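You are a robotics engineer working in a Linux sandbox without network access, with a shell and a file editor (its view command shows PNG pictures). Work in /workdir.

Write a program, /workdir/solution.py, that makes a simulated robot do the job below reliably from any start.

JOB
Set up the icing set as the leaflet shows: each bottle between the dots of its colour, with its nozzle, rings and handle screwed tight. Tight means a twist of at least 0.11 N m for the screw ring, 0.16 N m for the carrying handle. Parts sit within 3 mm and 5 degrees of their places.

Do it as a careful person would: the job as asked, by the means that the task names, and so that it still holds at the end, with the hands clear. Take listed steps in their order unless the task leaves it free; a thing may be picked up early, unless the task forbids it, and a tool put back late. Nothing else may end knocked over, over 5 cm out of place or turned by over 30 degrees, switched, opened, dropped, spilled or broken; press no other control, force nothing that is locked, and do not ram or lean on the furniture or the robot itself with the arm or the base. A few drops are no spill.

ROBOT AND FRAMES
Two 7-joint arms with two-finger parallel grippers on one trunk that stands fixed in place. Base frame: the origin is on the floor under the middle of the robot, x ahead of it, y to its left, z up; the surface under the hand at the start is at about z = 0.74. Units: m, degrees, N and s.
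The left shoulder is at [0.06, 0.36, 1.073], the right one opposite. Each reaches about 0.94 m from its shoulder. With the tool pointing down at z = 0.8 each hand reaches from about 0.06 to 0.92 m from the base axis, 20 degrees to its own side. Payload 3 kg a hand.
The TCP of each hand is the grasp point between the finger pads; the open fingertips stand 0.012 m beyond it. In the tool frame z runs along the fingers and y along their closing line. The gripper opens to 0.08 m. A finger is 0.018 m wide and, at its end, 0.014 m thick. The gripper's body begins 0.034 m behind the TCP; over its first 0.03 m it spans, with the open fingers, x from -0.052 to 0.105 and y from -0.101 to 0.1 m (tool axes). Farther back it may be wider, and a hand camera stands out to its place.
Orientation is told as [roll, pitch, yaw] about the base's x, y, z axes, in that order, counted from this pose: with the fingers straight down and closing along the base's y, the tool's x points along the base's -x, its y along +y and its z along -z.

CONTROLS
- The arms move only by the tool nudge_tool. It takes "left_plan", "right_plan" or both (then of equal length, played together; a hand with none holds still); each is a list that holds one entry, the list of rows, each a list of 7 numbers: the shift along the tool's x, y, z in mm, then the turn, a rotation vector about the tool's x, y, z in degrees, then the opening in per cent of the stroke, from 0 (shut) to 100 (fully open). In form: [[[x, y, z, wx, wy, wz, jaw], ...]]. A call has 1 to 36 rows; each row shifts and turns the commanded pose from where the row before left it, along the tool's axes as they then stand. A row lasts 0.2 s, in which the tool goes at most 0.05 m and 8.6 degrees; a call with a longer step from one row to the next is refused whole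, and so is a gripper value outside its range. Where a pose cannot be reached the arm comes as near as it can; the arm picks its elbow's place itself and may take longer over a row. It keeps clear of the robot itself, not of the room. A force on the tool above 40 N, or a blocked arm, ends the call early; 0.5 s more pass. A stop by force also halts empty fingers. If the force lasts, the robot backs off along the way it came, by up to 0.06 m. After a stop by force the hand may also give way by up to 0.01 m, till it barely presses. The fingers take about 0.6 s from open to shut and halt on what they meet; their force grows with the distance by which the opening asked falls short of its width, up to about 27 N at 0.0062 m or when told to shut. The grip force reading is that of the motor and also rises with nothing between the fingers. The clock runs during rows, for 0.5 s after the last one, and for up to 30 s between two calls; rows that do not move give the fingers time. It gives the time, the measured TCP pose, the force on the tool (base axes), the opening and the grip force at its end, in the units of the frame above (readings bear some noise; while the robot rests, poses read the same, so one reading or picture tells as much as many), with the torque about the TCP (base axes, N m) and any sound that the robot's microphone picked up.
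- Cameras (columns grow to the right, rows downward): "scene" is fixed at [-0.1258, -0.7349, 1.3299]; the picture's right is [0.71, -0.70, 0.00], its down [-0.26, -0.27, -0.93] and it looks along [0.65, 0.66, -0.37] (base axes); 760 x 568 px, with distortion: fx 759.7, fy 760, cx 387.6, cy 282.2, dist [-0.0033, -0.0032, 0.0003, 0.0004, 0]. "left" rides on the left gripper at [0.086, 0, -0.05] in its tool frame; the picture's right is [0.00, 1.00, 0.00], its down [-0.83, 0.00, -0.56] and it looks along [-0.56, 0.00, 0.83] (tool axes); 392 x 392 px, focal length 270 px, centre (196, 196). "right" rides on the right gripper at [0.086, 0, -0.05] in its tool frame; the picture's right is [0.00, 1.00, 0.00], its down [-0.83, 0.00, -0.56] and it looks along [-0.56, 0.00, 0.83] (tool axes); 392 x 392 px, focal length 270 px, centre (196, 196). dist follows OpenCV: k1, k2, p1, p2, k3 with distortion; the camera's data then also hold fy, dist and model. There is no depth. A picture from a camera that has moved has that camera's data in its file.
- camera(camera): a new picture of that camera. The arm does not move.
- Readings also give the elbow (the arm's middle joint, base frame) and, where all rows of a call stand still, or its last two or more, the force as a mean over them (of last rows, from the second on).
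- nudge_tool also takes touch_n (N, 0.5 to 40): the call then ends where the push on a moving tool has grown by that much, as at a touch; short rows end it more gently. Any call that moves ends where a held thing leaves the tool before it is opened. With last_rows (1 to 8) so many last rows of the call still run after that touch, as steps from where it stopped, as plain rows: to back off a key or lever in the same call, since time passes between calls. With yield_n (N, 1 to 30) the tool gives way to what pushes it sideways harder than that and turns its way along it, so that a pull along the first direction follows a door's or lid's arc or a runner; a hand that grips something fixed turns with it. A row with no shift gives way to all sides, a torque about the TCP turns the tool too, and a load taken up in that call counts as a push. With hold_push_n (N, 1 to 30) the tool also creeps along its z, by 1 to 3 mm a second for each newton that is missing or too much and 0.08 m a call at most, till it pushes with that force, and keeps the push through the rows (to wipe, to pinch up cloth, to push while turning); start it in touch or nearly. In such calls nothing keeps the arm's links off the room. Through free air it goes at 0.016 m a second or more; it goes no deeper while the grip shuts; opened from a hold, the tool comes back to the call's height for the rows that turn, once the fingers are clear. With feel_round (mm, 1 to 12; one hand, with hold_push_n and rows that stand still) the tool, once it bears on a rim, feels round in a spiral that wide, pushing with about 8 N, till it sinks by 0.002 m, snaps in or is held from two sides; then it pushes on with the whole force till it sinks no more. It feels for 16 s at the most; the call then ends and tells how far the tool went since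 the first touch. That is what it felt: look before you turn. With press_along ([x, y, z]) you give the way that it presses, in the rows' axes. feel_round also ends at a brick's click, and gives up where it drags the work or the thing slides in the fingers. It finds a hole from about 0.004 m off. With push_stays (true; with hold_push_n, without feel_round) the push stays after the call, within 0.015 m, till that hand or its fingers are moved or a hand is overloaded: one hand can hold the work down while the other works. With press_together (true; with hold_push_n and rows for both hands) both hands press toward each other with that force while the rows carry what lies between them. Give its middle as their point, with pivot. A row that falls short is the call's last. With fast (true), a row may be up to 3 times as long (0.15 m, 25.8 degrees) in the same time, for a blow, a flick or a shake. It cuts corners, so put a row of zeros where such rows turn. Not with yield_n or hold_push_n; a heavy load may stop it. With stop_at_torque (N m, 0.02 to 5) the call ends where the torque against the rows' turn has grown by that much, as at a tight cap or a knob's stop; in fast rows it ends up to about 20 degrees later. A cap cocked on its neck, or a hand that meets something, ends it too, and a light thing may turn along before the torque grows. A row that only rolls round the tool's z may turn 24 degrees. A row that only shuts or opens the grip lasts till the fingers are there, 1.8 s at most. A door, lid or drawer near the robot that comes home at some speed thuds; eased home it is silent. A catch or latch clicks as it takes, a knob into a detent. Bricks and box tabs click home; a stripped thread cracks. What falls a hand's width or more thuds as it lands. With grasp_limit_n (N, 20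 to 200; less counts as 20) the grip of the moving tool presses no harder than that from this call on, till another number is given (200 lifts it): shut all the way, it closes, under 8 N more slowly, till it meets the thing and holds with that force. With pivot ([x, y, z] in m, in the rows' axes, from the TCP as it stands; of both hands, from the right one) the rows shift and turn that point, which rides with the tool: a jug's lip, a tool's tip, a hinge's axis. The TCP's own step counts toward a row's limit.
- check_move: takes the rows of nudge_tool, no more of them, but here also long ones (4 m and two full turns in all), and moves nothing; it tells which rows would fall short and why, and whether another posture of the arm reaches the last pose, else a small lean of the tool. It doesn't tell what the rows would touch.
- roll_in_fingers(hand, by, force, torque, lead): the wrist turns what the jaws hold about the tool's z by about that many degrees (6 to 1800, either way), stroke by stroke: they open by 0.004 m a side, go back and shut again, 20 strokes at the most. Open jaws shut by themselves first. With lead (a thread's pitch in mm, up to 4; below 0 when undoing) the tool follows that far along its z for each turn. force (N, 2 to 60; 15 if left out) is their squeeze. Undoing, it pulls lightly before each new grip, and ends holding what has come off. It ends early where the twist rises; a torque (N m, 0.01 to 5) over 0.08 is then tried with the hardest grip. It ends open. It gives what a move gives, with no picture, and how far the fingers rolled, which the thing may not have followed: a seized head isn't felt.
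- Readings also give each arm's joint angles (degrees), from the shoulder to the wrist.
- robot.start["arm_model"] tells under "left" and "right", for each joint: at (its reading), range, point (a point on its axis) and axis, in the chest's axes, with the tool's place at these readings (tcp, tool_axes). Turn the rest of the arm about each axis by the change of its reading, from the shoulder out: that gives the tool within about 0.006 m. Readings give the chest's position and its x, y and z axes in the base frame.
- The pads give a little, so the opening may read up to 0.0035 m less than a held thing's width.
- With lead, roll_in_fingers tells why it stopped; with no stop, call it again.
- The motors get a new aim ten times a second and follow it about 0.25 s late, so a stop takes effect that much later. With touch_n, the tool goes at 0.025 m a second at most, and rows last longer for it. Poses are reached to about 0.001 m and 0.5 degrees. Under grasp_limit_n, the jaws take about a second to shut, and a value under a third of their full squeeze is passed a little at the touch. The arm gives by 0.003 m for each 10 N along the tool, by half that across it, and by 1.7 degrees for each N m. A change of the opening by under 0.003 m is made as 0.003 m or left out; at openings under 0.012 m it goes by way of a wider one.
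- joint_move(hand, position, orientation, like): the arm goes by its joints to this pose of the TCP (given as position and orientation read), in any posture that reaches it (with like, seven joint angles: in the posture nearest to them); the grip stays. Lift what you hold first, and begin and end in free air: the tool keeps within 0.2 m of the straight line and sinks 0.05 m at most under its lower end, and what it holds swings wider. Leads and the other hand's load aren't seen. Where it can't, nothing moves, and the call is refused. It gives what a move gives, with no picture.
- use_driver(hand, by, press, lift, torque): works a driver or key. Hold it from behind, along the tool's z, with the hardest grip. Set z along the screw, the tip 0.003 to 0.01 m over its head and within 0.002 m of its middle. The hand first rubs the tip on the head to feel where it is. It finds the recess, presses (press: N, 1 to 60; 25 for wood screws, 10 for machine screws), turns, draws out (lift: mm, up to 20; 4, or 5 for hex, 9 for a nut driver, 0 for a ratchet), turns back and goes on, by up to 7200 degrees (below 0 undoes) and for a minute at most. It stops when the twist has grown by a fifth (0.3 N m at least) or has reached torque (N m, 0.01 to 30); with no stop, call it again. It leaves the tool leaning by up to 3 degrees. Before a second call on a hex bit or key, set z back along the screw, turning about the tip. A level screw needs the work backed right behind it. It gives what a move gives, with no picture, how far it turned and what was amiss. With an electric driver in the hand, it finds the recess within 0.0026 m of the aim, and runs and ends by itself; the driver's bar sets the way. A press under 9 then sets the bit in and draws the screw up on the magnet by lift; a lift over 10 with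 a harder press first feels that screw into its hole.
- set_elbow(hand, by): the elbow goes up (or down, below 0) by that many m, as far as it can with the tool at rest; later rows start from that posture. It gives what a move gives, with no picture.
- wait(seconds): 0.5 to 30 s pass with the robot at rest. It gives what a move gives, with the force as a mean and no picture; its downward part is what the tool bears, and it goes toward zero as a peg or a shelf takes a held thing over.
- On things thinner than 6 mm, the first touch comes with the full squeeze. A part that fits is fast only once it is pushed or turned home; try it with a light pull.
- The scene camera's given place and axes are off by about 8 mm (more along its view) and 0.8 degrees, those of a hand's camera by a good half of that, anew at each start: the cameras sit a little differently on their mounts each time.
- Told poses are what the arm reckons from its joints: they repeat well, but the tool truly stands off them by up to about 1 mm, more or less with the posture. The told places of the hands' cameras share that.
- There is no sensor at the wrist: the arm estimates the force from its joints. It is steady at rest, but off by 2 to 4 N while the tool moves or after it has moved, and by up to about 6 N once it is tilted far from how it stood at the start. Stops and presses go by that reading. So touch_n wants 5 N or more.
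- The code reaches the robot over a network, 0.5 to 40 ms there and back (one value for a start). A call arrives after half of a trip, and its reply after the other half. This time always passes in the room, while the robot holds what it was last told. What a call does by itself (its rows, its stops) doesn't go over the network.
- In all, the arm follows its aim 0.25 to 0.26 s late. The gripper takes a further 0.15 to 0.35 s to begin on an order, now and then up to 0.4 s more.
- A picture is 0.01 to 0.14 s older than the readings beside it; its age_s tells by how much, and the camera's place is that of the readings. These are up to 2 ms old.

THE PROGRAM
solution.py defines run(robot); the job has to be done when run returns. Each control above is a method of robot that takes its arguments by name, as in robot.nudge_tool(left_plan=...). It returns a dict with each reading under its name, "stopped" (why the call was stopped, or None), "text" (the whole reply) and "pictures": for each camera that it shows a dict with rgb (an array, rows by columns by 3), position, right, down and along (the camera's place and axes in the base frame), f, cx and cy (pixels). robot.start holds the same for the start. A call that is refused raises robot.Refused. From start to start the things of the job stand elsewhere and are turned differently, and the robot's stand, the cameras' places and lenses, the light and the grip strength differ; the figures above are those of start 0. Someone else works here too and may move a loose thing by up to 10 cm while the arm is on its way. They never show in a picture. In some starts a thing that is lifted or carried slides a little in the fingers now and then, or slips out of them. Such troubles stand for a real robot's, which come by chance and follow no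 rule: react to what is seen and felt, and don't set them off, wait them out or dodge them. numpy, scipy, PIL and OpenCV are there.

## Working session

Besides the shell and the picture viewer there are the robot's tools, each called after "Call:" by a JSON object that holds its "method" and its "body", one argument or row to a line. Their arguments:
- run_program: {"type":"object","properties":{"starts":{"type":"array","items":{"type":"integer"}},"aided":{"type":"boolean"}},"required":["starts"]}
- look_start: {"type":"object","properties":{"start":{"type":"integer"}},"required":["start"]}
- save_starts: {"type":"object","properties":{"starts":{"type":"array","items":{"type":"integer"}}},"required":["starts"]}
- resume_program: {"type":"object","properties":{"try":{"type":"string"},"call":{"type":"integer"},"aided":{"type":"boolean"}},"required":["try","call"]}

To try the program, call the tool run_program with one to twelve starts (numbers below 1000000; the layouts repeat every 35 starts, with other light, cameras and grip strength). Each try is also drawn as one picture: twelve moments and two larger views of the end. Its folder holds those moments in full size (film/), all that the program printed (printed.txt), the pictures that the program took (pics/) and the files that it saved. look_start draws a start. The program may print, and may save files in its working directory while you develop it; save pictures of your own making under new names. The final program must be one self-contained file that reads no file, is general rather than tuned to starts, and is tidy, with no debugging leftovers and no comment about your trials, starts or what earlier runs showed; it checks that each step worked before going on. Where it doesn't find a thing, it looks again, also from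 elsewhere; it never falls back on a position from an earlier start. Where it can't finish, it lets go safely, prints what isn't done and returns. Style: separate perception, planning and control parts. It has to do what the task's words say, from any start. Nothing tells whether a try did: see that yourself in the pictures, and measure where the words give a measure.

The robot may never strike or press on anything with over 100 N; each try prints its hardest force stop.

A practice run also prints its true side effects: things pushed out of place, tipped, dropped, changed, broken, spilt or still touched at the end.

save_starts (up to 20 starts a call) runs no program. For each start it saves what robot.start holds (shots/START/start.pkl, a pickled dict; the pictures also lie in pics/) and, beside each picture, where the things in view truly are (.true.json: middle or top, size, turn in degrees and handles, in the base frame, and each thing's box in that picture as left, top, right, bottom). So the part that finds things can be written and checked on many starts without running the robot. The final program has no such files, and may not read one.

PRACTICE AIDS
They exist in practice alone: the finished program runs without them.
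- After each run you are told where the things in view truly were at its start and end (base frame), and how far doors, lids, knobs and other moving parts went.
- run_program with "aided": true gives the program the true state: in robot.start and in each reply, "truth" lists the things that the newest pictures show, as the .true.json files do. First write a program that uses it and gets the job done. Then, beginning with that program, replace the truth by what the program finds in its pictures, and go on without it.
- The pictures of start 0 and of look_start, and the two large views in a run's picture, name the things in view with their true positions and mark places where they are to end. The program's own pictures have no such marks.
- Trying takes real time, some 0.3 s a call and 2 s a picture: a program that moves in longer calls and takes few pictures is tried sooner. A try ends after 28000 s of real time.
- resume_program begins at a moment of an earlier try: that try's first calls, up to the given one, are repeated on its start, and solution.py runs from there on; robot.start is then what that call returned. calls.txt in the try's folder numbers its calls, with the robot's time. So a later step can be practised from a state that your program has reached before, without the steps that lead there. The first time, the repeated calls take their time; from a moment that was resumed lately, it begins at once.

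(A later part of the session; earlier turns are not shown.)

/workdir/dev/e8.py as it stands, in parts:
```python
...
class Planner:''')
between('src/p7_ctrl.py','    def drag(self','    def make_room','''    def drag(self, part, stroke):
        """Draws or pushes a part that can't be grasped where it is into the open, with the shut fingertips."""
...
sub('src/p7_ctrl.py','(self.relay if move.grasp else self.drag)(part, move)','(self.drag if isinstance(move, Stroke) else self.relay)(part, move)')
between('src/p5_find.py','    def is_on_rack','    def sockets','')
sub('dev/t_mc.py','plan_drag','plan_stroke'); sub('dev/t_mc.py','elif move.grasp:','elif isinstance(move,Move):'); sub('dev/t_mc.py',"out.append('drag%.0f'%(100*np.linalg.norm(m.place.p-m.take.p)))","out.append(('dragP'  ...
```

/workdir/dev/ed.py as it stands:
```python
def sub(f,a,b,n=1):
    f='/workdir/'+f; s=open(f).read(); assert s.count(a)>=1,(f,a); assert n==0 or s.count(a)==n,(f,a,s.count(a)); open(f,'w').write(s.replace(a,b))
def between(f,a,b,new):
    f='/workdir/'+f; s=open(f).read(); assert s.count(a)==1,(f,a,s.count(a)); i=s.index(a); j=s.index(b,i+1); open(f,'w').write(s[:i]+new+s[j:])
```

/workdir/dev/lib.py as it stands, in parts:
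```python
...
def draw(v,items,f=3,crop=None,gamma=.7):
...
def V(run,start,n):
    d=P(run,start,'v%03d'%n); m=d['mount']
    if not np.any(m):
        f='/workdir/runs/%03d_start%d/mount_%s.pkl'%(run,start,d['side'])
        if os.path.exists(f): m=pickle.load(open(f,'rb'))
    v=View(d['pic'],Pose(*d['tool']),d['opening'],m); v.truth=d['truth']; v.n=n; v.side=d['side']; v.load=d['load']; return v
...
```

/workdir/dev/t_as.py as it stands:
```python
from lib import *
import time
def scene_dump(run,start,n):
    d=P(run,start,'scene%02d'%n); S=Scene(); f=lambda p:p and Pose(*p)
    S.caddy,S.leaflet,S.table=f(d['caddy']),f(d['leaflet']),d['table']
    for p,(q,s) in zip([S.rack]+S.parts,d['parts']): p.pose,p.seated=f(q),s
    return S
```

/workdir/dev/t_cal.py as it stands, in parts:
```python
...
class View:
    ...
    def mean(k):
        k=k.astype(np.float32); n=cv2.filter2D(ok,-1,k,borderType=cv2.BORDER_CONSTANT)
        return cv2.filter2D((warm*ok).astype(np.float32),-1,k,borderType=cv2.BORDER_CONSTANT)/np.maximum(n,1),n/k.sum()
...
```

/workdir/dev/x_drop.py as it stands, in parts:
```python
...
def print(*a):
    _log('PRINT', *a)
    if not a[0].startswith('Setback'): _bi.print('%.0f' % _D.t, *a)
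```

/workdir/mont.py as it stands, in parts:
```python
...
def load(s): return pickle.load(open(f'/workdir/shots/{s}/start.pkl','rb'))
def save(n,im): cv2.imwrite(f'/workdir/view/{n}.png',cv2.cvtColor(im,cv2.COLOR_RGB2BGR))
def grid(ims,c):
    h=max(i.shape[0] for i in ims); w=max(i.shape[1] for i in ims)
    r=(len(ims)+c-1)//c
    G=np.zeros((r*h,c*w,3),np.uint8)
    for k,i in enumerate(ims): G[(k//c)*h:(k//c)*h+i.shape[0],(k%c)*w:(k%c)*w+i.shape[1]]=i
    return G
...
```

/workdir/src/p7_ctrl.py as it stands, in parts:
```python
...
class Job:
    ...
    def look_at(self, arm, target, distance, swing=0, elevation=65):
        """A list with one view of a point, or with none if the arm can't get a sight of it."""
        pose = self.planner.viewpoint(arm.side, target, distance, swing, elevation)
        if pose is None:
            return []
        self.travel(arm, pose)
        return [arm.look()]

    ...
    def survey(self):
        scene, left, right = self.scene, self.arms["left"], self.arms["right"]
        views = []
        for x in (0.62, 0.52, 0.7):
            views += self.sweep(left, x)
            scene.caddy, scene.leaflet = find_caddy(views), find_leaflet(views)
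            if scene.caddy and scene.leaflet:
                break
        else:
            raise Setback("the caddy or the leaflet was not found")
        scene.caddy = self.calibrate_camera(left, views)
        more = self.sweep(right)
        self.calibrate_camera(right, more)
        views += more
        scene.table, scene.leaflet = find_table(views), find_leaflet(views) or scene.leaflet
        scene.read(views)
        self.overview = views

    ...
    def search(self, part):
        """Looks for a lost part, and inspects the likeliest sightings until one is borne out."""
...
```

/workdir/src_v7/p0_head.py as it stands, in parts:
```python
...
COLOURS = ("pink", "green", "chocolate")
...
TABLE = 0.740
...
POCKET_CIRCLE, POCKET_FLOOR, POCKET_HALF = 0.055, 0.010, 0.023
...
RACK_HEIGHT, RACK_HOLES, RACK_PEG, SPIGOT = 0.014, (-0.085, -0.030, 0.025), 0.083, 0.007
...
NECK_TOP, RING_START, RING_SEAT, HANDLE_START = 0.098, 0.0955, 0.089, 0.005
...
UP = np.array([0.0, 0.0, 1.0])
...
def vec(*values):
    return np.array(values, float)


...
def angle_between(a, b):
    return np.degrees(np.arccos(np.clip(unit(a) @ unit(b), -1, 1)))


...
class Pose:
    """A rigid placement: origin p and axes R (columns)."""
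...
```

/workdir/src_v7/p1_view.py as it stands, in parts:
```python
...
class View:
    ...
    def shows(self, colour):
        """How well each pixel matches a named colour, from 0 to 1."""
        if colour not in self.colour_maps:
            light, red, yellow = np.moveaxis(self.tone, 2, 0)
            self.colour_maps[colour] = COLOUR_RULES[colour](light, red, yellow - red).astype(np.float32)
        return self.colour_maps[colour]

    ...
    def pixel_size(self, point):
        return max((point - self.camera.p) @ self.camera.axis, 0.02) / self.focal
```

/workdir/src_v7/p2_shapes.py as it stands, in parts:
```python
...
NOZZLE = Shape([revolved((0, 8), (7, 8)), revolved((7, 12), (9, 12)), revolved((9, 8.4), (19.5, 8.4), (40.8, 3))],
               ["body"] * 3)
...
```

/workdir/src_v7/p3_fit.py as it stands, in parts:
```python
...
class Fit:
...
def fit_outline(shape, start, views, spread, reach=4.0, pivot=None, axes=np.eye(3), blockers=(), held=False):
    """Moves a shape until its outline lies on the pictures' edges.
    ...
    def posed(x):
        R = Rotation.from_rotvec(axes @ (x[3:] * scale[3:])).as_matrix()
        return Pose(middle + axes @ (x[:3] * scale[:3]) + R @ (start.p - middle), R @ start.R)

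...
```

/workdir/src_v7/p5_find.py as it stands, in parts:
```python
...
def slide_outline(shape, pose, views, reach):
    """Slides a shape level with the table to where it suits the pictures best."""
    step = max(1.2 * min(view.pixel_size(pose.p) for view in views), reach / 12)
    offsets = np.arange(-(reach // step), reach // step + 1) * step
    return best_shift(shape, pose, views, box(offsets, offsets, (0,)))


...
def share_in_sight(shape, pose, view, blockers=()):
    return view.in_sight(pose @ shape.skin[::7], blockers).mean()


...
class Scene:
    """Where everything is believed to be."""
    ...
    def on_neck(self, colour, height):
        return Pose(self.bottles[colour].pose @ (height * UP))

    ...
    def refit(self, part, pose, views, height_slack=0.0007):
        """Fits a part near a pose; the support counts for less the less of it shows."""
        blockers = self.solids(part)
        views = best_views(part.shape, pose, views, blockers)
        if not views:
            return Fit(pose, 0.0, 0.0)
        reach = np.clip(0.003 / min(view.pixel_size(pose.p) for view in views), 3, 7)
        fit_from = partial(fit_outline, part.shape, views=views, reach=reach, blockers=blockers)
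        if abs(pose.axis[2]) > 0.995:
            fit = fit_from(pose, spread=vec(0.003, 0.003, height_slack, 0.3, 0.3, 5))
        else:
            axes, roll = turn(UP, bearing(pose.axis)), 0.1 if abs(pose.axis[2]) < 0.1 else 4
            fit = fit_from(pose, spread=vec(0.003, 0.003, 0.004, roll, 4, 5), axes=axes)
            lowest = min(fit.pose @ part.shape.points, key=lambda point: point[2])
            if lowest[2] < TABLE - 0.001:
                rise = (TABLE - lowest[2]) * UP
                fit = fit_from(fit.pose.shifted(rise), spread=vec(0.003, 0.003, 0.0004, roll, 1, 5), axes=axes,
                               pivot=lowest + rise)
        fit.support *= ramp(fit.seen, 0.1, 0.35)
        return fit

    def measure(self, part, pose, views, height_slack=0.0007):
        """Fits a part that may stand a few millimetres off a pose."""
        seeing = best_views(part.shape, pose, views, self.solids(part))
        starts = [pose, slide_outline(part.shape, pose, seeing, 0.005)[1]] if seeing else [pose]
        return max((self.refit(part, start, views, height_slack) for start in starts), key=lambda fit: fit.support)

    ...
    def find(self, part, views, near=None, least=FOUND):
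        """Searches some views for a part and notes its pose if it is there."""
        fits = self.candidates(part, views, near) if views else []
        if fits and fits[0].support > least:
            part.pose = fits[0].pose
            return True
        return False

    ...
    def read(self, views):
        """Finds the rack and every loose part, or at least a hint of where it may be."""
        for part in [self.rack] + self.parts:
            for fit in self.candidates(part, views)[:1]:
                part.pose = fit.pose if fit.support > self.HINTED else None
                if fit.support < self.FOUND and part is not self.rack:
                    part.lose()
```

```bash
cd /workdir; ./S 23; ./L 23 83 300 345 200 | cut -c1-190
```

```text
## 023_start78
elbow f.67/94(94,e0) relay elbow
## 023_start79
!103.8 the held thing left the tool f.74/0(0,e1) f.83/0(0,e1) f.61/88(87,e1) relay elbow
## 023_start80
!208.1 the held thing left the tool f.69/106(105,e1) f.69/102(105,e2) relay f.48/103(105,e2) f.49/102(105,e2) f.60/0(105,e257) f.46/0(105,e257) f.51/104(105,e2) relay hand_over elbow relay elbow relay
## 023_start81
!36.5 the pink bottle is hemmed in.
## 023_start82
elbow
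## 023_start83
elbow relay !326.4 the fingers did not close on the ring. f.93/0(0,e1) f.90/0(0,e1) f.55/93(94,e1) relay
## 023_start84
elbow
## 023_start85
relay
## 023_start86
elbow f.06/0(0,e642) elbow f.21/76(0,e795) f.28/76(0,e135) elbow f.28/84(0,e447) f.90/0(0,e1) f.81/0(0,e1) !243.4 the held thing left the tool f.73/0(0,e0) f.73/0(0,e1) relay elbow
## 023_start87
elbow relay elbow
## 023_start88
elbow f.76/94(93,e0) relay elbow
## 023_start89
elbow
 313.6 #129 roll_ l {by: 120,force: 15,torque: 0.24,lead: 3.0} [0.483,0.0824,0.8543] [-0.0,0.0,-77.0] F [-0.4,-0.9,0.5] op 0.052 STOP the twist at the wrist rose to the torque asked for {fin
 314.7 #130 nudge l 1 [0.483,0.0824,0.8543] [-0.0,0.0,-77.0] F [-0.4,-0.9,0.5] op 0.0473 
 316.0 #131 nudge l 4 [0.4834,0.0827,0.9541] [-0.0,0.0,-77.0] F [-0.6,-1.7,-0.4] op 0.0473 
 316.0 refit ring [32] sup 0.69 seen 0.78 moved [-1.5,0.4,0.2] at [0.4824,0.0825,0.8469] tilt 0.2 err [-0.6,-0.5,0.9] tilt 0
 316.0 == screw_ring green
 316.0 plan ring 0.1s None
 316.0 plan ring 1.3s (left,cost 1.68,[0.0166,-16.0,0.047,0.0],[0.784,0.003,0.756],[0.68,-6.86,33.9,19.08],[0.4,-0.1,0.757],[0.53,-22.64,38.83,137.85])
 316.0 DUMP 1 relay
 316.0 -- relay ring
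 316.0 -- take ring
 320.4 #133 nudge l 11 [0.7634,0.0199,0.8525] [0.0,-16.0,-40.0] F [-1.1,1.9,2.2] op 0.05 
 320.4 refit ring [33] sup 0.92 seen 1.00 moved [-0.1,0.2,0.3] at [0.7842,0.0034,0.7463] tilt 0.2 err [0.2,-1.6,-0.7] tilt 0
 321.7 #135 nudge l 3 [0.7759,0.0096,0.7947] [0.0,-16.0,-40.0] F [-0.6,-0.6,1.8] op 0.0473 
 325.0 #136 nudge l 14 {touch_n: 12} [0.7841,0.0027,0.756] [0.0,-16.0,-40.0] F [-0.8,-1.2,1.4] op 0.0473 
 326.4 #137 nudge l 1 [0.784,0.0025,0.7562] [0.0,-16.0,-40.0] F [-0.8,-1.2,1.5] op 0.0 
 326.4 PRINT Setback: the fingers did not close on the ring.
 327.9 #138 nudge l 1 [0.784,0.0025,0.7562] [0.0,-16.0,-40.0] F [-0.8,-1.2,1.5] op 0.0473 
 329.2 #139 nudge l 4 [0.763,0.0205,0.8514] [0.0,-16.0,-40.0] F [0.2,-1.8,-1.7] op 0.0473 
 329.2 DUMP 2 search
 329.2 == search ring
 331.9 #140 nudge l 10 [0.7252,-0.0116,0.9667] [0.0,6.0,14.0] F [-0.5,0.2,0.0] op 0.0799 
 333.8 #142 nudge l 6 [0.744,0.0211,0.9661] [0.0,4.0,-25.0] F [-1.3,-1.2,0.2] op 0.0799 
 335.7 #143 nudge l 7 [0.7651,0.0605,0.9667] [0.0,6.0,-72.0] F [-0.8,0.4,1.5] op 0.0799 
 335.7 find ring [34,35] 1.1s | 0.93 at [0.7469,0.0502,0.7461] tilt 0.0 err [-0.1,-0.8,-0.9] tilt 0 | 0.60 at [0.7469,0.0502,0.7476] tilt 180.0 err [-0.1,-0.8,0.6] tilt 0
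 335.7 refit rack [34,35] sup 0.97 seen 0.79 moved [-0.5,0.5,-0.0] at [0.759,-0.1576,0.7531] tilt 0.2 err [-0.0,-1.6,0.1] tilt 0
 335.7 DUMP 3 inspect
 335.7 -- inspect ring
 338.6 #145 nudge l 5 [0.7481,0.0704,0.8527] [0.0,-1.0,-94.0] F [-1.4,-0.4,1.6] op 0.0799 
 340.7 #147 nudge l 7 [0.7376,0.0615,0.8528] [-0.0,-1.0,-49.0] F [-2.1,0.2,-1.0] op 0.0799 
 342.6 #148 nudge l 7 [0.7259,0.0513,0.8521] [0.0,-1.0,-4.0] F [-1.1,0.4,0.8] op 0.0799 
 342.6 find ring [36,37] 0.2s | 0.90 at [0.7471,0.0502,0.7469] tilt 0.2 err [0.1,-0.8,-0.1] tilt 0
 342.6 == screw_ring chocolate
 342.6 plan ring 0.2s (right,cost 0.23,[0.015,0.0,0.047,0.0],[0.671,-0.205,0.754],[0.55,0.02,30.81,24.12],[0.567,0.133,0.86],[0.62,0.0,49.67,-45.82])
 342.6 -- take ring
```

```bash
cd /workdir; ./L 23 86 30 245 230 | grep -vE "^ *[0-9.]+ #" | cut -c1-230 | head -50
```

```text
 35.5 calibrate ([2.3,1.5,13.1],[-0.12,-0.09,-0.5],[0.5528,0.0728,0.7392])
 35.5 find rack [1,2,3,4,5,6,7,8,9,10,11] 1.1s | 0.90 at [0.8216,-0.1862,0.7527] tilt 0.4 err [-0.4,-0.2,-0.3] tilt 0
 35.5 find pink bottle [1,2,3,4,5,6,7,8,9,10,11] 1.9s | 0.92 at [0.7693,0.1719,0.7889] tilt 0.3 err [0.3,-1.1,-0.1] tilt 0 yaw 1.1 | 0.05 at [0.5037,0.0955,0.798] tilt 0.1 err [-265.3,-77.5,9.0] tilt 0 yaw -11.5
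 35.5 find green bottle [1,2,3,4,5,6,7,8,9,10,11] 2.8s | 0.85 at [0.7677,0.2731,0.7891] tilt 0.1 err [-0.3,-0.9,0.1] tilt 0 yaw -2.8 | 0.05 at [0.5632,0.0156,0.7993] tilt 0.2 err [-204.8,-258.4,10.3] tilt 0 yaw 39.4
 35.5 find chocolate bottle [1,2,3,4,5,6,7,8,9,10,11] 3.8s | 0.81 at [0.6627,0.3649,0.7894] tilt 0.1 err [-0.3,-0.1,0.4] tilt 0 yaw -2.2 | 0.14 at [0.5957,0.1086,0.7984] tilt 0.1 err [-67.3,-256.4,9.4] tilt 0 yaw 36.0
 35.5 find handle [1,2,3,4,5,6,7,8,9,10,11] 44.0s | 0.34 at [0.2822,0.245,0.7634] tilt 80.6 err [-569.8,508.0,-60.6] tilt 0 | 0.31 at [0.2894,0.2705,0.7562] tilt 86.5 err [-562.6,533.5,-67.8] tilt 0
 35.5 find ring [1,2,3,4,5,6,7,8,9,10,11] 7.0s | 0.89 at [0.7168,-0.0143,0.7462] tilt 0.1 err [-0.2,-0.3,-0.8] tilt 0 | 0.89 at [0.6973,-0.2573,0.7467] tilt 0.0 err [-0.7,0.7,-0.3] tilt 0
 35.5 find ring [1,2,3,4,5,6,7,8,9,10,11] 7.7s | 0.89 at [0.6973,-0.2573,0.7467] tilt 0.0 err [-0.7,0.7,-0.3] tilt 0 | 0.86 at [0.5991,-0.2138,0.7465] tilt 0.0 err [0.1,0.2,-0.5] tilt 0
 35.5 find ring [1,2,3,4,5,6,7,8,9,10,11] 9.7s | 0.86 at [0.5991,-0.2138,0.7465] tilt 0.0 err [0.1,0.2,-0.5] tilt 0 | 0.57 at [0.5992,-0.2137,0.7483] tilt 180.0 err [0.2,0.3,1.3] tilt 0
 35.5 find gold nozzle [1,2,3,4,5,6,7,8,9,10,11] 2.2s | 0.92 at [0.7902,-0.1069,0.7678] tilt 0.0 err [-0.8,0.1,0.8] tilt 0 | 0.00 at [0.8099,-0.1579,0.7676] tilt 0.0 err [18.9,-50.9,0.6] tilt 0
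 35.5 find blue nozzle [1,2,3,4,5,6,7,8,9,10,11] 1.8s | 0.96 at [0.8099,-0.1579,0.7676] tilt 0.0 err [-1.1,0.1,0.6] tilt 0 | 0.96 at [0.8099,-0.1579,0.7676] tilt 0.0 err [-1.1,0.1,0.6] tilt 0
 35.5 find silver nozzle [1,2,3,4,5,6,7,8,9,10,11] 1.9s | 0.87 at [0.8307,-0.2089,0.767] tilt 0.0 err [-0.3,0.1,-0.0] tilt 0 | 0.87 at [0.8307,-0.209,0.767] tilt 0.0 err [-0.3,0.0,-0.0] tilt 0
 35.5 DUMP 1 search
 35.5 == search handle
 71.2 find handle [12,13] 16.9s | 0.06 at [0.4098,0.2016,0.8098] tilt 0.0 err [-442.2,464.6,-14.2] tilt 0
 81.6 find handle [12,13,14] 8.1s | 0.21 at [0.2642,0.2695,0.7718] tilt 76.1 err [-587.8,532.5,-52.2] tilt 0 | 0.17 at [0.2644,0.3693,0.8103] tilt 0.0 err [-587.6,632.3,-13.7] tilt 0
 106.0 find handle [15,16,17,18,19] 6.8s | 0.28 at [0.7834,-0.1613,0.7687] tilt 75.9 err [-68.6,101.7,-55.3] tilt 0 | 0.25 at [0.7773,-0.1651,0.7666] tilt 89.1 err [-74.7,97.9,-57.4] tilt 0
 106.0 refit pink bottle [15,16,17,18,19] sup 0.94 seen 0.81 moved [0.3,0.6,-0.4] at [0.7696,0.1725,0.7885] tilt 0.4 err [0.6,-0.5,-0.5] tilt 0 yaw 0.5
 106.0 refit green bottle [15,16,17,18,19] sup 0.87 seen 0.62 moved [0.2,0.6,-0.0] at [0.7678,0.2738,0.7891] tilt 0.2 err [-0.2,-0.2,0.1] tilt 0 yaw 1.1
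 106.0 refit chocolate bottle [15,16,17,18,19] sup 0.79 seen 0.70 moved [0.2,0.5,-0.2] at [0.6629,0.3653,0.7892] tilt 0.1 err [-0.1,0.3,0.2] tilt 0 yaw 0.5
 106.0 refit ring [15,16,17,18,19] sup 0.87 seen 1.00 moved [0.1,0.2,-0.0] at [0.5992,-0.2136,0.7465] tilt 0.1 err [0.2,0.4,-0.5] tilt 0
 130.1 find handle [20,21,22,23,24] 10.7s | 0.28 at [0.5487,0.0633,0.7889] tilt 83.6 err [-303.3,326.3,-35.1] tilt 0 | 0.28 at [0.2918,0.5095,0.81] tilt 0.1 err [-560.2,772.5,-14.0] tilt 0
 130.1 refit chocolate bottle [20,21,22,23,24] sup 0.80 seen 0.68 moved [1.2,-0.2,-0.7] at [0.6638,0.3646,0.7887] tilt 0.2 err [0.8,-0.4,-0.3] tilt 0 yaw 0.7
 159.4 find handle [25,26,27,28,29] 0.3s | 0.90 at [0.8514,-0.263,0.8235] tilt 0.1 err [-0.6,-0.0,-0.5] tilt 0 | 0.00 at [0.7897,-0.1076,0.8242] tilt 0.1 err [-62.3,155.4,0.2] tilt 0
 159.4 refit rack [25,26,27,28,29] sup 0.78 seen 0.97 moved [0.2,0.0,-0.6] at [0.8219,-0.1861,0.7521] tilt 0.5 err [-0.1,-0.1,-0.9] tilt 0
 159.4 refit pink bottle [25,26,27,28,29] sup 0.93 seen 0.82 moved [-0.4,-0.1,-0.3] at [0.7689,0.1719,0.7886] tilt 0.4 err [-0.1,-1.1,-0.4] tilt 0 yaw -0.1
 159.4 refit green bottle [25,26,27,28,29] sup 0.86 seen 1.00 moved [-0.1,0.3,-0.8] at [0.7675,0.2734,0.7883] tilt 0.2 err [-0.5,-0.6,-0.7] tilt 0 yaw -0.5
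 159.4 refit chocolate bottle [25,26,27,28,29] sup 0.83 seen 1.00 moved [-0.1,0.0,-0.6] at [0.6625,0.365,0.7887] tilt 0.1 err [-0.5,0.0,-0.3] tilt 0 yaw 0.2
 159.4 refit ring [25,26,27,28,29] sup 0.87 seen 1.00 moved [0.2,-0.2,-0.2] at [0.7169,-0.0146,0.7459] tilt 0.1 err [-0.1,-0.6,-1.1] tilt 0
 159.4 refit ring [25,26,27,28,29] sup 0.90 seen 0.87 moved [0.1,-0.0,-0.1] at [0.6973,-0.2573,0.7466] tilt 0.1 err [-0.7,0.7,-0.4] tilt 0
 159.4 refit ring [25,26,27,28,29] sup 0.84 seen 0.97 moved [-0.1,-0.0,-0.1] at [0.599,-0.2139,0.7464] tilt 0.1 err [0.0,0.1,-0.6] tilt 0
 159.4 refit gold nozzle [25,26,27,28,29] sup 0.85 seen 0.95 moved [-0.4,-0.2,-0.1] at [0.7898,-0.1072,0.7677] tilt 0.0 err [-1.2,-0.2,0.7] tilt 0
 159.4 refit blue nozzle [25,26,27,28,29] sup 0.93 seen 0.95 moved [0.2,-0.1,0.1] at [0.8101,-0.1579,0.7677] tilt 0.0 err [-0.9,0.1,0.7] tilt 0
 159.4 refit silver nozzle [25,26,27,28,29] sup 0.84 seen 0.90 moved [-0.5,-0.1,0.3] at [0.8302,-0.209,0.7673] tilt 0.0 err [-0.8,-0.0,0.3] tilt 0
 159.4 DUMP 2 inspect
 159.4 -- inspect handle
 167.9 find handle [30,31] 11.7s | 0.81 at [0.8519,-0.2629,0.8234] tilt 0.1 err [-0.1,0.1,-0.6] tilt 0 | 0.81 at [0.8519,-0.2629,0.8234] tilt 0.1 err [-0.1,0.1,-0.6] tilt 0
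 167.9 == seat_bottle pink
 167.9 plan pink bottle 0.1s (left,cost 0.64,[0.071,8.0,0.057,0.0],[0.769,0.172,0.811],[0.65,10.46,50.76,78.85],[0.502,0.094,0.821],[0.46,-1.8,37.2,-6.32])
 167.9 -- take pink bottle
 184.9 refit ring [32] sup 0.95 seen 1.00 moved [0.4,0.7,-0.2] at [0.7171,-0.0136,0.746] tilt 0.1 err [0.1,0.4,-1.0] tilt 0
 184.9 refit gold nozzle [32] sup 0.84 seen 0.82 moved [-0.3,1.6,-0.2] at [0.7899,-0.1054,0.7676] tilt 0.0 err [-1.1,1.6,0.6] tilt 0
 184.9 refit pink bottle [32] sup 0.85 seen 1.00 moved [-0.4,-0.2,0.0] at [0.7691,0.1717,0.789] tilt 0.2 err [0.1,-1.3,-0.0] tilt 0 yaw 0.3
 192.9 -- insert
 197.5 TRUE pink icing bottle [0.502,0.094,0.863] yaw -113.0 tilt 0 was [0.769,0.173,0.789]
 197.5 held pink bottle 33 sup 0.80 base moved [0.0,-0.3,-0.4] turn [0.1,-0.3,-0.1] at [0.5022,0.0936,0.8634] tilt 0.2 err [0.2,-0.4,0.4] tilt 0 yaw -0.1
 197.5 caddy sup 0.83 seen 0.47 [0.2,0.2,0.3] [0.553,0.0723,0.74] turn 0.0
 197.5 caddy sup 0.83 seen 0.47 [0.2,0.2,0.3] [0.553,0.0723,0.74] turn 0.0
 201.9 INSERTED pink bottle [-0.3,-0.5,0.6]
 204.4 TRUE pink icing bottle [0.502,0.094,0.799] yaw -113.0 tilt 0 was [0.502,0.094,0.863]
```

```bash
cd /workdir; ./L 23 80 205 480 230 | grep -vE "^ *[0-9.]+ #" | cut -c1-230 | head -70
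```

```text
 208.1 PRINT Setback: stopped in row 8 (right hand): the held thing left the tool; the commanded pose is now the measured one.
 211.3 DUMP 1 search
 211.3 == search silver nozzle
 212.9 TRUE silver star nozzle [0.548,0.05,0.749] yaw 153.0 tilt 105 was [0.791,-0.134,0.767]
 216.7 find silver nozzle [28,29] 9.9s | 0.69 at [0.5481,0.0495,0.7489] tilt 106.1 err [0.1,-0.5,-0.1] tilt 105 | 0.61 at [0.5483,0.0494,0.7493] tilt 101.6 err [0.3,-0.6,0.3] tilt 105
 216.7 refit ring [28,29] sup 0.96 seen 1.00 moved [-1.4,1.0,-0.2] at [0.6223,-0.1552,0.7464] tilt 0.0 err [-0.7,0.8,-0.6] tilt 0
 216.7 refit ring [28,29] sup 0.91 seen 1.00 moved [-1.4,-0.0,-0.6] at [0.6648,-0.044,0.746] tilt 0.1 err [-0.2,0.0,-1.0] tilt 0
 216.7 refit ring [28,29] sup 0.93 seen 0.91 moved [-1.3,0.4,-0.1] at [0.7268,-0.1087,0.7461] tilt 0.1 err [-0.2,-0.7,-0.9] tilt 0
 216.7 DUMP 2 inspect
 216.7 -- inspect silver nozzle
 237.7 find silver nozzle [30,31] 11.7s | 0.69 at [0.5494,0.0506,0.7488] tilt 102.4 err [1.4,0.6,-0.2] tilt 105 | 0.69 at [0.5494,0.0506,0.7488] tilt 102.4 err [1.4,0.6,-0.2] tilt 105
 237.7 == search_caddy
 252.7 caddy sup 0.82 seen 0.56 [0.2,-0.1,0.3] [0.723,0.1132,0.7407] turn 0.0
 252.7 caddy sup 0.82 seen 0.56 [0.2,-0.1,0.3] [0.723,0.1132,0.7407] turn 0.0
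 252.7 caddy sup 0.82 seen 0.58 [-0.0,-0.0,0.0] [0.723,0.1132,0.7408] turn 0.0
 252.7 caddy sup 0.82 seen 0.58 [-0.0,-0.0,0.0] [0.723,0.1132,0.7408] turn 0.0
 252.7 refit pink bottle [32,33] sup 0.84 seen 0.58 moved [1.2,0.5,0.9] at [0.7215,0.0584,0.8003] tilt 0.1 err [1.5,0.4,1.3] tilt 0 yaw 0.2
 252.7 refit gold nozzle [32,33] sup 0.90 seen 0.86 moved [1.5,-0.1,1.3] at [0.7212,0.0588,0.8622] tilt 0.1 err [1.2,-0.2,1.2] tilt 0
 252.7 refit green bottle [32,33] sup 0.83 seen 0.42 moved [1.2,0.2,0.2] at [0.772,0.1398,0.8002] tilt 0.2 err [1.0,0.8,1.2] tilt 0 yaw 1.1
 252.7 refit blue nozzle [32,33] sup 0.86 seen 0.85 moved [1.0,0.2,0.5] at [0.7719,0.1396,0.8626] tilt 0.1 err [0.9,0.6,1.6] tilt 0
 252.7 refit chocolate bottle [32,33] sup 0.82 seen 0.78 moved [-0.5,0.4,0.6] at [0.6752,0.142,0.7996] tilt 0.1 err [1.2,0.0,0.6] tilt 0 yaw -0.3
 252.7 == seat_nozzle chocolate
 252.7 handover silver nozzle 2.6s None
 252.7 plan silver nozzle 0.4s (left,cost 0.82,[0.003,106.0,0.037,0.004],[0.567,0.051,0.757],[0.53,-4.98,30.77,-27.93],[0.48,0.003,0.761],[0.47,0.0,22.2,49.66])
 252.7 handover silver nozzle 6.2s (left,cost 0.99,[0.003,136.0,0.037,0.004],[0.52,0.1,0.93],[0.26,-0.72,0.64],[0.51,-83.1,105.99,-69.12],[0.53,66.95,53.92,-153.15])
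 252.7 DUMP 3 relay
 252.7 -- relay silver nozzle
 252.7 -- take silver nozzle
 264.7 refit silver nozzle [34] sup 0.48 seen 1.00 moved [3.2,-1.8,0.3] at [0.5526,0.0493,0.7494] tilt 101.6 err [4.6,-0.7,0.4] tilt 105
 264.7 refit silver nozzle [30,31,34] sup 0.60 seen 1.00 moved [-3.3,1.6,-0.5] at [0.5493,0.0504,0.7489] tilt 101.9 err [1.3,0.4,-0.1] tilt 105
 271.9 == set_down
 276.3 TRUE silver star nozzle [0.48,0.02,0.792] yaw 61.0 tilt 111 was [0.548,0.05,0.749]
 276.3 held silver nozzle 35 sup 0.57 base moved [-1.9,0.6,1.5] turn [0.0,0.6,-0.1] at [0.4804,0.018,0.7914] tilt 105.6 err [0.4,-2.0,-0.6] tilt 111
 283.6 DUMP 4 search
 283.6 == search silver nozzle
 287.5 TRUE silver star nozzle [0.478,0.022,0.749] yaw 58.0 tilt 105 was [0.48,0.02,0.792]
 291.3 find silver nozzle [36,37] 8.1s | 0.48 at [0.4799,0.022,0.7488] tilt 103.4 err [1.9,-0.0,-0.2] tilt 105 | 0.46 at [0.4798,0.022,0.749] tilt 100.0 err [1.8,0.0,-0.0] tilt 105
 291.3 refit ring [36,37] sup 0.95 seen 0.87 moved [1.4,-0.3,-0.1] at [0.6251,-0.1565,0.7465] tilt 0.0 err [2.1,-0.5,-0.5] tilt 0
 291.3 refit ring [36,37] sup 0.95 seen 1.00 moved [1.1,-0.2,-0.1] at [0.6673,-0.0441,0.7465] tilt 0.1 err [2.3,-0.1,-0.5] tilt 0
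 291.3 refit ring [36,37] sup 0.96 seen 0.91 moved [1.8,0.2,0.3] at [0.7298,-0.1089,0.7465] tilt 0.0 err [2.8,-0.9,-0.5] tilt 0
 307.9 find silver nozzle [36,37,38,39] 9.2s | 0.49 at [0.4798,0.022,0.7486] tilt 102.4 err [1.8,-0.0,-0.4] tilt 105 | 0.46 at [0.4798,0.0221,0.7486] tilt 104.9 err [1.8,0.1,-0.4] tilt 105
 307.9 refit ring [36,37,38,39] sup 0.95 seen 1.00 moved [1.0,0.4,0.2] at [0.6248,-0.1558,0.7468] tilt 0.0 err [1.8,0.2,-0.2] tilt 0
 307.9 refit ring [36,37,38,39] sup 0.93 seen 1.00 moved [0.8,0.0,0.1] at [0.6671,-0.0439,0.7467] tilt 0.1 err [2.1,0.1,-0.3] tilt 0
 307.9 refit ring [36,37,38,39] sup 0.94 seen 0.94 moved [1.4,0.7,0.7] at [0.7294,-0.1084,0.7469] tilt 0.1 err [2.4,-0.4,-0.1] tilt 0
 333.9 find silver nozzle [40,41,42,43,44] 3.6s | 0.60 at [0.6751,0.1422,0.8613] tilt 0.0 err [197.1,120.2,112.3] tilt 105 | 0.56 at [0.4793,0.0218,0.7485] tilt 105.2 err [1.3,-0.2,-0.5] tilt 105
 333.9 refit handle [40,41,42,43,44] sup 0.88 seen 1.00 moved [-0.8,0.1,0.1] at [0.7913,-0.1927,0.8234] tilt 0.1 err [1.3,-0.7,-0.6] tilt 0
 333.9 refit ring [40,41,42,43,44] sup 0.84 seen 1.00 moved [-0.5,0.4,-0.2] at [0.6233,-0.1558,0.7464] tilt 0.0 err [0.3,0.2,-0.6] tilt 0
 333.9 DUMP 5 inspect
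 333.9 -- inspect silver nozzle
 349.4 find silver nozzle [45,46] 9.0s | 0.46 at [0.6755,0.1419,0.8614] tilt 0.0 err [197.5,119.9,112.4] tilt 105 | 0.46 at [0.6756,0.1418,0.8614] tilt 0.0 err [197.6,119.8,112.4] tilt 105
 349.4 DUMP 6 inspect
 349.4 -- inspect silver nozzle
 369.2 find silver nozzle [47,48] 8.4s | 0.51 at [0.48,0.0218,0.7489] tilt 104.5 err [2.0,-0.2,-0.1] tilt 105 | 0.50 at [0.48,0.0217,0.7489] tilt 104.5 err [2.0,-0.3,-0.1] tilt 105
 369.2 handover silver nozzle 5.4s (left,cost 1.01,[0.003,136.0,0.037,0.004],[0.52,0.1,0.93],[0.26,-0.72,0.64],[0.51,-83.1,105.99,-69.12],[0.53,66.95,53.92,-153.15])
 369.2 DUMP 7 relay
 369.2 -- relay silver nozzle
 369.2 -- take silver nozzle
 386.6 refit silver nozzle [49] sup 0.69 seen 1.00 moved [-0.3,1.2,0.3] at [0.479,0.023,0.7492] tilt 104.4 err [1.0,1.0,0.2] tilt 105
 386.6 refit silver nozzle [47,48,49] sup 0.54 seen 1.00 moved [0.5,-0.3,0.2] at [0.4792,0.0228,0.7497] tilt 103.6 err [1.2,0.8,0.7] tilt 105
 393.9 -- hand_over
 409.9 TRUE silver star nozzle [0.524,0.085,0.944] yaw 49.0 tilt 48 was [0.478,0.022,0.749]
 409.9 held silver nozzle 50 sup 0.45 base moved [-0.2,0.0,0.2] turn [-0.2,-0.3,0.6] at [0.5248,0.0855,0.9431] tilt 49.6 err [0.8,0.5,-0.9] tilt 48
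 419.2 == set_down
 429.7 TRUE silver star nozzle [0.48,0.02,0.802] yaw 12.0 tilt 3 was [0.524,0.085,0.944]
 429.7 held silver nozzle 51 sup 0.59 base moved [-0.3,-0.3,-1.4] turn [0.1,-1.3,0.0] at [0.4801,0.0199,0.8026] tilt 1.3 err [0.1,-0.1,0.6] tilt 3
 436.6 plan silver nozzle 0.2s (left,cost 0.22,[0.0235,0.0,0.034,0.0],[0.48,0.02,0.764],[0.46,0.0,21.27,40.57],[0.676,0.142,0.864],[0.57,0.0,43.5,40.48])
 436.6 -- take silver nozzle
 446.6 TRUE silver star nozzle [0.479,0.019,0.76] yaw 12.0 tilt 0 was [0.48,0.02,0.802]
 446.6 refit silver nozzle [52] sup 0.86 seen 1.00 moved [1.0,-2.1,-0.1] at [0.481,0.0179,0.7603] tilt 0.1 err [2.0,-1.1,0.3] tilt 0
 453.5 -- insert
```

```bash
cd /workdir; python3 - <<'E'
import re,glob,collections
import numpy as np
D=collections.defaultdict(list)
for f in glob.glob('runs/0[12]*_start*/log.txt'):
    for l in open(f):
        m=re.search(r'refit (\w+) nozzle \[([\d, ]+)\] sup (\S+) seen (\S+) moved.*? at \[(.*?)\] tilt (\S+)(?: err \[(.*?)\])?',l)
        if m and m[7]:
            z=float(m[5].split(',')[2]); e=np.linalg.norm(eval(m[7]))
            if 0.85<z<0.87: D[m[1],e<5].append(float(m[3]))
for k,v in D.items(): print(k,len(v),np.percentile(v,[0,2,10,50,90,100]).round(2))
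E
cd dev; cat > t_x.py <<'E'
from t_as import *
S=scene_dump(23,80,5); part=S.parts[9]; ims=[]
for n in (45,46,40,41,42):
    v=V(23,80,n); pose=S.on_neck('chocolate',NECK_TOP-SPIGOT); f=S.measure(part,pose,[v]); print(n,round(f.support,2),round(f.seen,2))
    if f.seen>0: ims.append(draw(v,[(NOZZLE,f.pose)],f=4,crop=320))
save('a',grid(ims,4))
E
OMP_NUM_THREADS=1 python t_x.py; cat ../src/p3_fit.py
```

```text
('gold', np.True_) 76 [0.02 0.72 0.85 0.92 0.95 0.97]
('blue', np.True_) 84 [0.68 0.73 0.8  0.86 0.89 0.98]
('silver', np.True_) 74 [0.56 0.57 0.64 0.75 0.81 0.86]
45 0.54 1.0
46 0.58 0.93
40 0.0 0.0
41 0.58 0.93
42 0.54 0.9


def edge_candidates(view, uv, normals, reach):
    """Offsets and strengths of the three clearest edges along each normal."""
    steps = np.arange(-reach - 0.5, reach + 0.6, 0.5)
    tangents = normals[:, ::-1] * vec(-1, 1)
    grid = (uv[:, None, None] + normals[:, None, None] * steps[:, None, None]
            + tangents[:, None, None] * vec(-1, 0, 1)[:, None])
    gx, gy = sample(view.gx, grid).mean(2), sample(view.gy, grid).mean(2)
    across, along = (np.linalg.norm(gx * d[:, :1, None] + gy * d[:, 1:, None], axis=2) for d in (normals, tangents))
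    across = ndimage.gaussian_filter1d(across, 1.0, axis=1, mode="nearest")
    left, middle, right = across[:, :-2], across[:, 1:-1], across[:, 2:]
    clear = np.maximum(middle - along[:, 1:-1], 0) * (middle > left) * (middle >= right)
    offsets = steps[1:-1] + 0.25 * (right - left) / np.maximum(2 * middle - left - right, 1e-6)
    best = np.argsort(-clear, axis=1)[:, :3]
    clear = np.take_along_axis(clear, best, 1)
    return np.take_along_axis(offsets, best, 1), clear / (clear + 0.04) * (clear > 0.008)


class Fit:
    """A pose found from pictures, with the share of its outline that edges confirm and the share in view."""

    def __init__(self, pose, support, seen):
        self.pose, self.support, self.seen = pose, support, seen


def fit_outline(shape, start, views, spread, reach=4.0, pivot=None, axes=np.eye(3), blockers=(), held=False):
    """Moves a shape until its outline lies on the pictures' edges.

    spread holds how far it may shift along (m) and turn about (degrees) the given axes; edges behind the
    blockers are left out.
    """
    scale = np.r_[spread[:3], np.radians(spread[3:])]
    middle = start @ shape.middle if pivot is None else pivot

    def posed(x):
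        R = Rotation.from_rotvec(axes @ (x[3:] * scale[3:])).as_matrix()
        return Pose(middle + axes @ (x[:3] * scale[:3]) + R @ (start.p - middle), R @ start.R)

    x = np.zeros(6)
    support = seen = 0.0
    for width in (reach, max(reach / 2, 2.0), 2.0):
        pose, slopes, offsets, strengths, total = posed(x), [], [], [], 0
        for view in views:
            points, normals = shape.outline(pose, view)
            uv = view.project(pose @ points)
            keep = ((uv > 2) & (uv < len(view.rgb) - 3)).all(1) if held else view.in_sight(pose @ points, blockers)
            total += len(keep)
            if keep.sum() < 5:
                continue
            points, normals, uv = points[keep], normals[keep], uv[keep]
            slopes.append(np.array([((view.project(posed(x + d) @ points) - uv) * normals).sum(1) / 0.01
                                    for d in np.eye(6) * 0.01]).T)
            offset, strength = edge_candidates(view, uv, normals, width)
            offsets.append(offset)
            strengths.append(strength)
        if not slopes:
            return Fit(start, 0.0, 0.0)
        J, offset, strength = np.vstack(slopes), np.vstack(offsets), np.vstack(strengths)
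        step = np.zeros(6)
        for sigma in np.geomspace(width * 0.6, 0.6, 8):
            miss = offset - (J @ step)[:, None]
            weight = strength * np.exp(-0.5 * (miss / sigma) ** 2)
            weight /= weight.sum(1, keepdims=True) + 0.15
            trust = 0.5 / (sigma + 0.4) ** 2
            step = np.linalg.solve(trust * J.T @ (J * weight.sum(1)[:, None]) + np.eye(6),
                                   trust * J.T @ (weight * offset).sum(1) - x)
        x = x + step
        miss = offset - (J @ step)[:, None]
        support = (np.minimum(strength / 0.45, 1) * np.exp(-0.5 * (miss / 0.9) ** 2)).max(1).mean()
        seen = len(J) / total
    return Fit(posed(x), support, seen)
```

View /workdir/view/a.png

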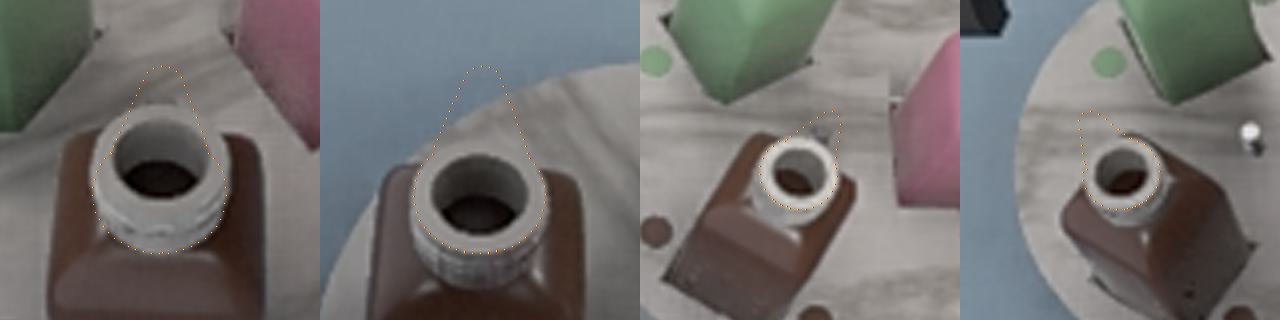

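```bash
cd /workdir/dev; export OMP_NUM_THREADS=1 OPENBLAS_NUM_THREADS=1; cat > e1.py <<'E'
from ed import *
P3='src/p3_fit.py'
sub(P3,"blockers=(), held=False):","blockers=(), held=False,\n                above=-1.0):")
sub(P3,"""    blockers are left out.
""","""    blockers are left out, and only those above a height on the shape count toward the support.
""")
sub(P3,"pose, slopes, offsets, strengths, total = posed(x), [], [], [], 0","pose, slopes, offsets, strengths, telling, total = posed(x), [], [], [], [], 0")
sub(P3,"            strengths.append(strength)\n","            strengths.append(strength)\n            telling += list(points[:, 2] > above)\n")
sub(P3,"""        support = (np.minimum(strength / 0.45, 1) * np.exp(-0.5 * (miss / 0.9) ** 2)).max(1).mean()
        seen = len(J) / total
""","""        confirmed = (np.minimum(strength / 0.45, 1) * np.exp(-0.5 * (miss / 0.9) ** 2)).max(1)
        support, seen = confirmed[telling].sum() / max(sum(telling), 8), len(J) / total
""")
E
python e1.py; cat > t_x.py <<'E'
from t_as import *
import collections, multiprocessing as mp
def one(d):
    run,st=int(d[-11:].split('_')[0][-3:]) if 0 else int(os.path.basename(d)[:3]),int(d.split('start')[1]); out=[]
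    for f in sorted(glob.glob(d+'/v0*.pkl'))[11:]:
        n=int(f[-7:-4]); v=V(run,st,n)
        if v.load: continue
        for c in COLOURS:
            b=[t for t in v.truth if c+' icing' in t['name'] and abs(t['centre'][2]-.799)<.002]
            if not b: continue
            p=np.array(b[0]['centre'])
            if any('screw' in t['name'] and np.linalg.norm(np.array(t['centre'])[:2]-p[:2])<.01 for t in v.truth): continue
            there=any('nozzle' in t['name'] and np.linalg.norm(np.array(t['centre'])[:2]-p[:2])<.005 and abs(t['centre'][2]-.861)<.003 for t in v.truth)
            pose=Pose(vec(p[0],p[1],TABLE+POCKET_FLOOR+NECK_TOP-SPIGOT))
            if share_in_sight(NOZZLE,pose,v)<.8: continue
            r=[]
            for above in (-1,.0125):
                fs=[fit_outline(NOZZLE,s,[v],vec(.003,.003,.0015,.3,.3,5),np.clip(.003/v.pixel_size(pose.p),3,7),above=above) for s in (pose,slide_outline(NOZZLE,pose,[v],.005)[1])]
                r.append(max(f.support for f in fs))
            ray=v.camera.p-pose.p
            out.append((c,there,r,np.linalg.norm(ray),angle_between(ray,UP),st,n))
    return out
if __name__=='__main__':
    with mp.Pool(2) as p: R=sum(p.map(one,sorted(glob.glob('/workdir/runs/02[23]_start*')),1),[])
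    pickle.dump(R,open('/tmp/cone.pkl','wb'))
    for c in COLOURS:
        for there in (True,False):
            for lo,hi in ((0,20),(20,90)):
                a=np.array([r[2] for r in R if r[0]==c and r[1]==there and lo<r[4]<=hi])
                if len(a): print(c,there,(lo,hi),len(a),'all',np.percentile(a[:,0],[0,5,50,95,100]).round(2),'cone',np.percentile(a[:,1],[0,5,50,95,100]).round(2))
E
python t_x.py
```

```text
pink True (0, 20) 6 all [0.85 0.85 0.87 0.92 0.94] cone [0.37 0.44 0.79 0.92 0.94]
pink True (20, 90) 85 all [0.61 0.63 0.86 0.95 0.96] cone [0.67 0.69 0.91 0.97 0.98]
pink False (0, 20) 2 all [0.59 0.59 0.64 0.68 0.68] cone [0.48 0.48 0.48 0.48 0.48]
pink False (20, 90) 43 all [0.28 0.35 0.45 0.61 0.63] cone [0.   0.   0.13 0.36 0.68]
green True (0, 20) 3 all [0.8  0.81 0.97 0.98 0.98] cone [0.   0.   0.   0.42 0.47]
green True (20, 90) 83 all [0.66 0.69 0.82 0.9  0.94] cone [0.51 0.64 0.81 0.95 0.98]
green False (0, 20) 2 all [0.63 0.63 0.64 0.64 0.64] cone [0.23 0.25 0.44 0.62 0.64]
green False (20, 90) 52 all [0.33 0.37 0.45 0.62 0.71] cone [0.   0.   0.09 0.28 0.37]
chocolate True (0, 20) 4 all [0.65 0.65 0.68 0.74 0.74] cone [0.41 0.42 0.46 0.5  0.5 ]
chocolate True (20, 90) 61 all [0.54 0.61 0.75 0.86 0.88] cone [0.47 0.56 0.77 0.91 0.91]
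chocolate False (0, 20) 1 all [0.57 0.57 0.57 0.57 0.57] cone [0.16 0.16 0.16 0.16 0.16]
chocolate False (20, 90) 78 all [0.27 0.3  0.43 0.6  0.65] cone [0.   0.   0.09 0.36 0.44]
```

```bash
cd /workdir/dev; export OMP_NUM_THREADS=1 OPENBLAS_NUM_THREADS=1; cat > e1.py <<'E'
from ed import *
P3,P5,P7='src/p3_fit.py','src/p5_find.py','src/p7_ctrl.py'
sub(P3,"max(sum(telling), 8)","max(sum(telling), 0.25 * len(J))")
sub(P5,'''        """Fits a part near a pose; the support counts for less the less of it shows."""
''','''        """Fits a part near a pose; the support counts for less the less of it shows.

        A bare neck looks like a nozzle's flange, so only the cone tells that a nozzle is on a bottle.
        """
''')
sub(P5,'''        fit_from = partial(fit_outline, part.shape, views=views, reach=reach, blockers=blockers)
''','''        above = 0.0125 if part.kind.name == "nozzle" and pose.p[2] > TABLE + 0.08 else -1.0
        fit_from = partial(fit_outline, part.shape, views=views, reach=reach, blockers=blockers, above=above)
''')
sub(P7,'''        scene.read(views)
''','''        for swing in (30, -30) if scene.find(scene.rack, views, least=Scene.HINTED) else ():
            views += self.look_at(right, scene.rack.middle + 0.03 * UP, 0.38, swing, 62)
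        scene.read(views)
''')
E
python e1.py; python t_x.py; python - <<'E'
import pickle
R=pickle.load(open('/tmp/cone.pkl','rb'))
for r in R:
    if r[1] and r[2][1]<.55 or not r[1] and r[2][1]>.4: print(r[0],r[1],[round(float(x),2) for x in r[2]],round(r[3],2),round(r[4]),r[5:])
E
sed -n 150,196p ../src/p5_find.py
```

```text
pink True (0, 20) 6 all [0.85 0.85 0.87 0.92 0.94] cone [0.34 0.35 0.72 0.87 0.87]
pink True (20, 90) 85 all [0.61 0.63 0.86 0.95 0.96] cone [0.67 0.69 0.91 0.97 0.98]
pink False (0, 20) 2 all [0.59 0.59 0.64 0.68 0.68] cone [0.48 0.48 0.48 0.48 0.48]
pink False (20, 90) 43 all [0.28 0.35 0.45 0.61 0.63] cone [0.   0.   0.13 0.36 0.68]
green True (0, 20) 3 all [0.8  0.81 0.97 0.98 0.98] cone [0.   0.   0.   0.42 0.47]
green True (20, 90) 83 all [0.66 0.69 0.82 0.9  0.94] cone [0.51 0.64 0.8  0.95 0.98]
green False (0, 20) 2 all [0.63 0.63 0.64 0.64 0.64] cone [0.23 0.24 0.29 0.33 0.34]
green False (20, 90) 52 all [0.33 0.37 0.45 0.62 0.71] cone [0.   0.   0.09 0.28 0.37]
chocolate True (0, 20) 4 all [0.65 0.65 0.68 0.74 0.74] cone [0.41 0.42 0.46 0.5  0.5 ]
chocolate True (20, 90) 61 all [0.54 0.61 0.75 0.86 0.88] cone [0.47 0.56 0.77 0.91 0.91]
chocolate False (0, 20) 1 all [0.57 0.57 0.57 0.57 0.57] cone [0.16 0.16 0.16 0.16 0.16]
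chocolate False (20, 90) 78 all [0.27 0.3  0.43 0.6  0.65] cone [0.   0.   0.09 0.36 0.44]
chocolate True [0.65, 0.41] 0.17 15 (48, 43)
green True [0.8, 0.47] 0.18 15 (48, 53)
pink False [0.58, 0.68] 0.21 54 (71, 17)
chocolate True [0.71, 0.5] 0.18 18 (74, 32)
pink False [0.57, 0.42] 0.22 54 (75, 17)
pink True [0.85, 0.36] 0.34 12 (79, 63)
pink False [0.68, 0.48] 0.15 18 (97, 17)
chocolate True [0.74, 0.47] 0.18 19 (97, 36)
pink False [0.59, 0.48] 0.16 18 (79, 27)
chocolate True [0.66, 0.45] 0.18 18 (79, 42)
pink True [0.94, 0.34] 0.19 12 (80, 23)
green True [0.98, 0.0] 0.19 2 (80, 26)
chocolate False [0.65, 0.44] 0.37 30 (80, 42)
chocolate True [0.63, 0.47] 0.17 22 (80, 57)
green True [0.97, 0.0] 0.2 2 (85, 26)
green True [0.82, 0.51] 0.17 32 (86, 54)
chocolate True [0.66, 0.5] 0.19 26 (88, 29)
def is_upright(pose):
    return pose.axis[2] > 0.97


def share_in_sight(shape, pose, view, blockers=()):
    return view.in_sight(pose @ shape.skin[::7], blockers).mean()


def best_views(shape, pose, views, blockers, count=3):
    """The few views that show a thing at a pose most fully and closely."""
    rated = [(share_in_sight(shape, pose, view, blockers), view) for view in views]
    rated.sort(key=lambda r: -r[0] ** 3 / r[1].pixel_size(pose.p))
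    return [view for share, view in rated if share > 0.2][:count]


def fit_held(part, grip, view):
    """Fits a part in the fingers, allowing for a slide downward or along the fingers."""
    guess = view.tool @ grip
    sag = unit(-UP + view.tool.R[:, 1] * view.tool.R[2, 1])
    fits = [fit_outline(part.shape, guess.shifted(sag * slide), [view], vec(0.001, 0.0006, 0.0015, 0.4, 1.5, 0.7),
                        7.0, view.tool.p, view.tool.R, held=True) for slide in (0, 0.004, 0.008, -0.004)]
    return max(zip(fits, (0.03, 0, 0, -0.03)), key=lambda f: f[0].support + f[1])[0]


class Part:
    """One loose thing.

    pose is None while its place is unknown, and last_seen then tells where to look first; seated is set once it
    is in its place in the set; close_views holds the pictures in which a fallen part was measured; misses counts
    the grasps that failed on it.
    """

    def __init__(self, kind, colour):
        self.kind, self.shape, self.colour = KINDS[kind], KINDS[kind].shape, colour
        self.name = f"{colour} {kind}" if kind in ("bottle", "nozzle") else kind
        self.pose, self.last_seen, self.seated = None, None, False
        self.close_views, self.misses = [], Counter()

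    @property
    def middle(self):
        return self.pose @ self.kind.middle

    def lose(self):
        self.last_seen = self.middle if self.pose else self.last_seen
        self.pose, self.seated, self.close_views = None, False, []
```

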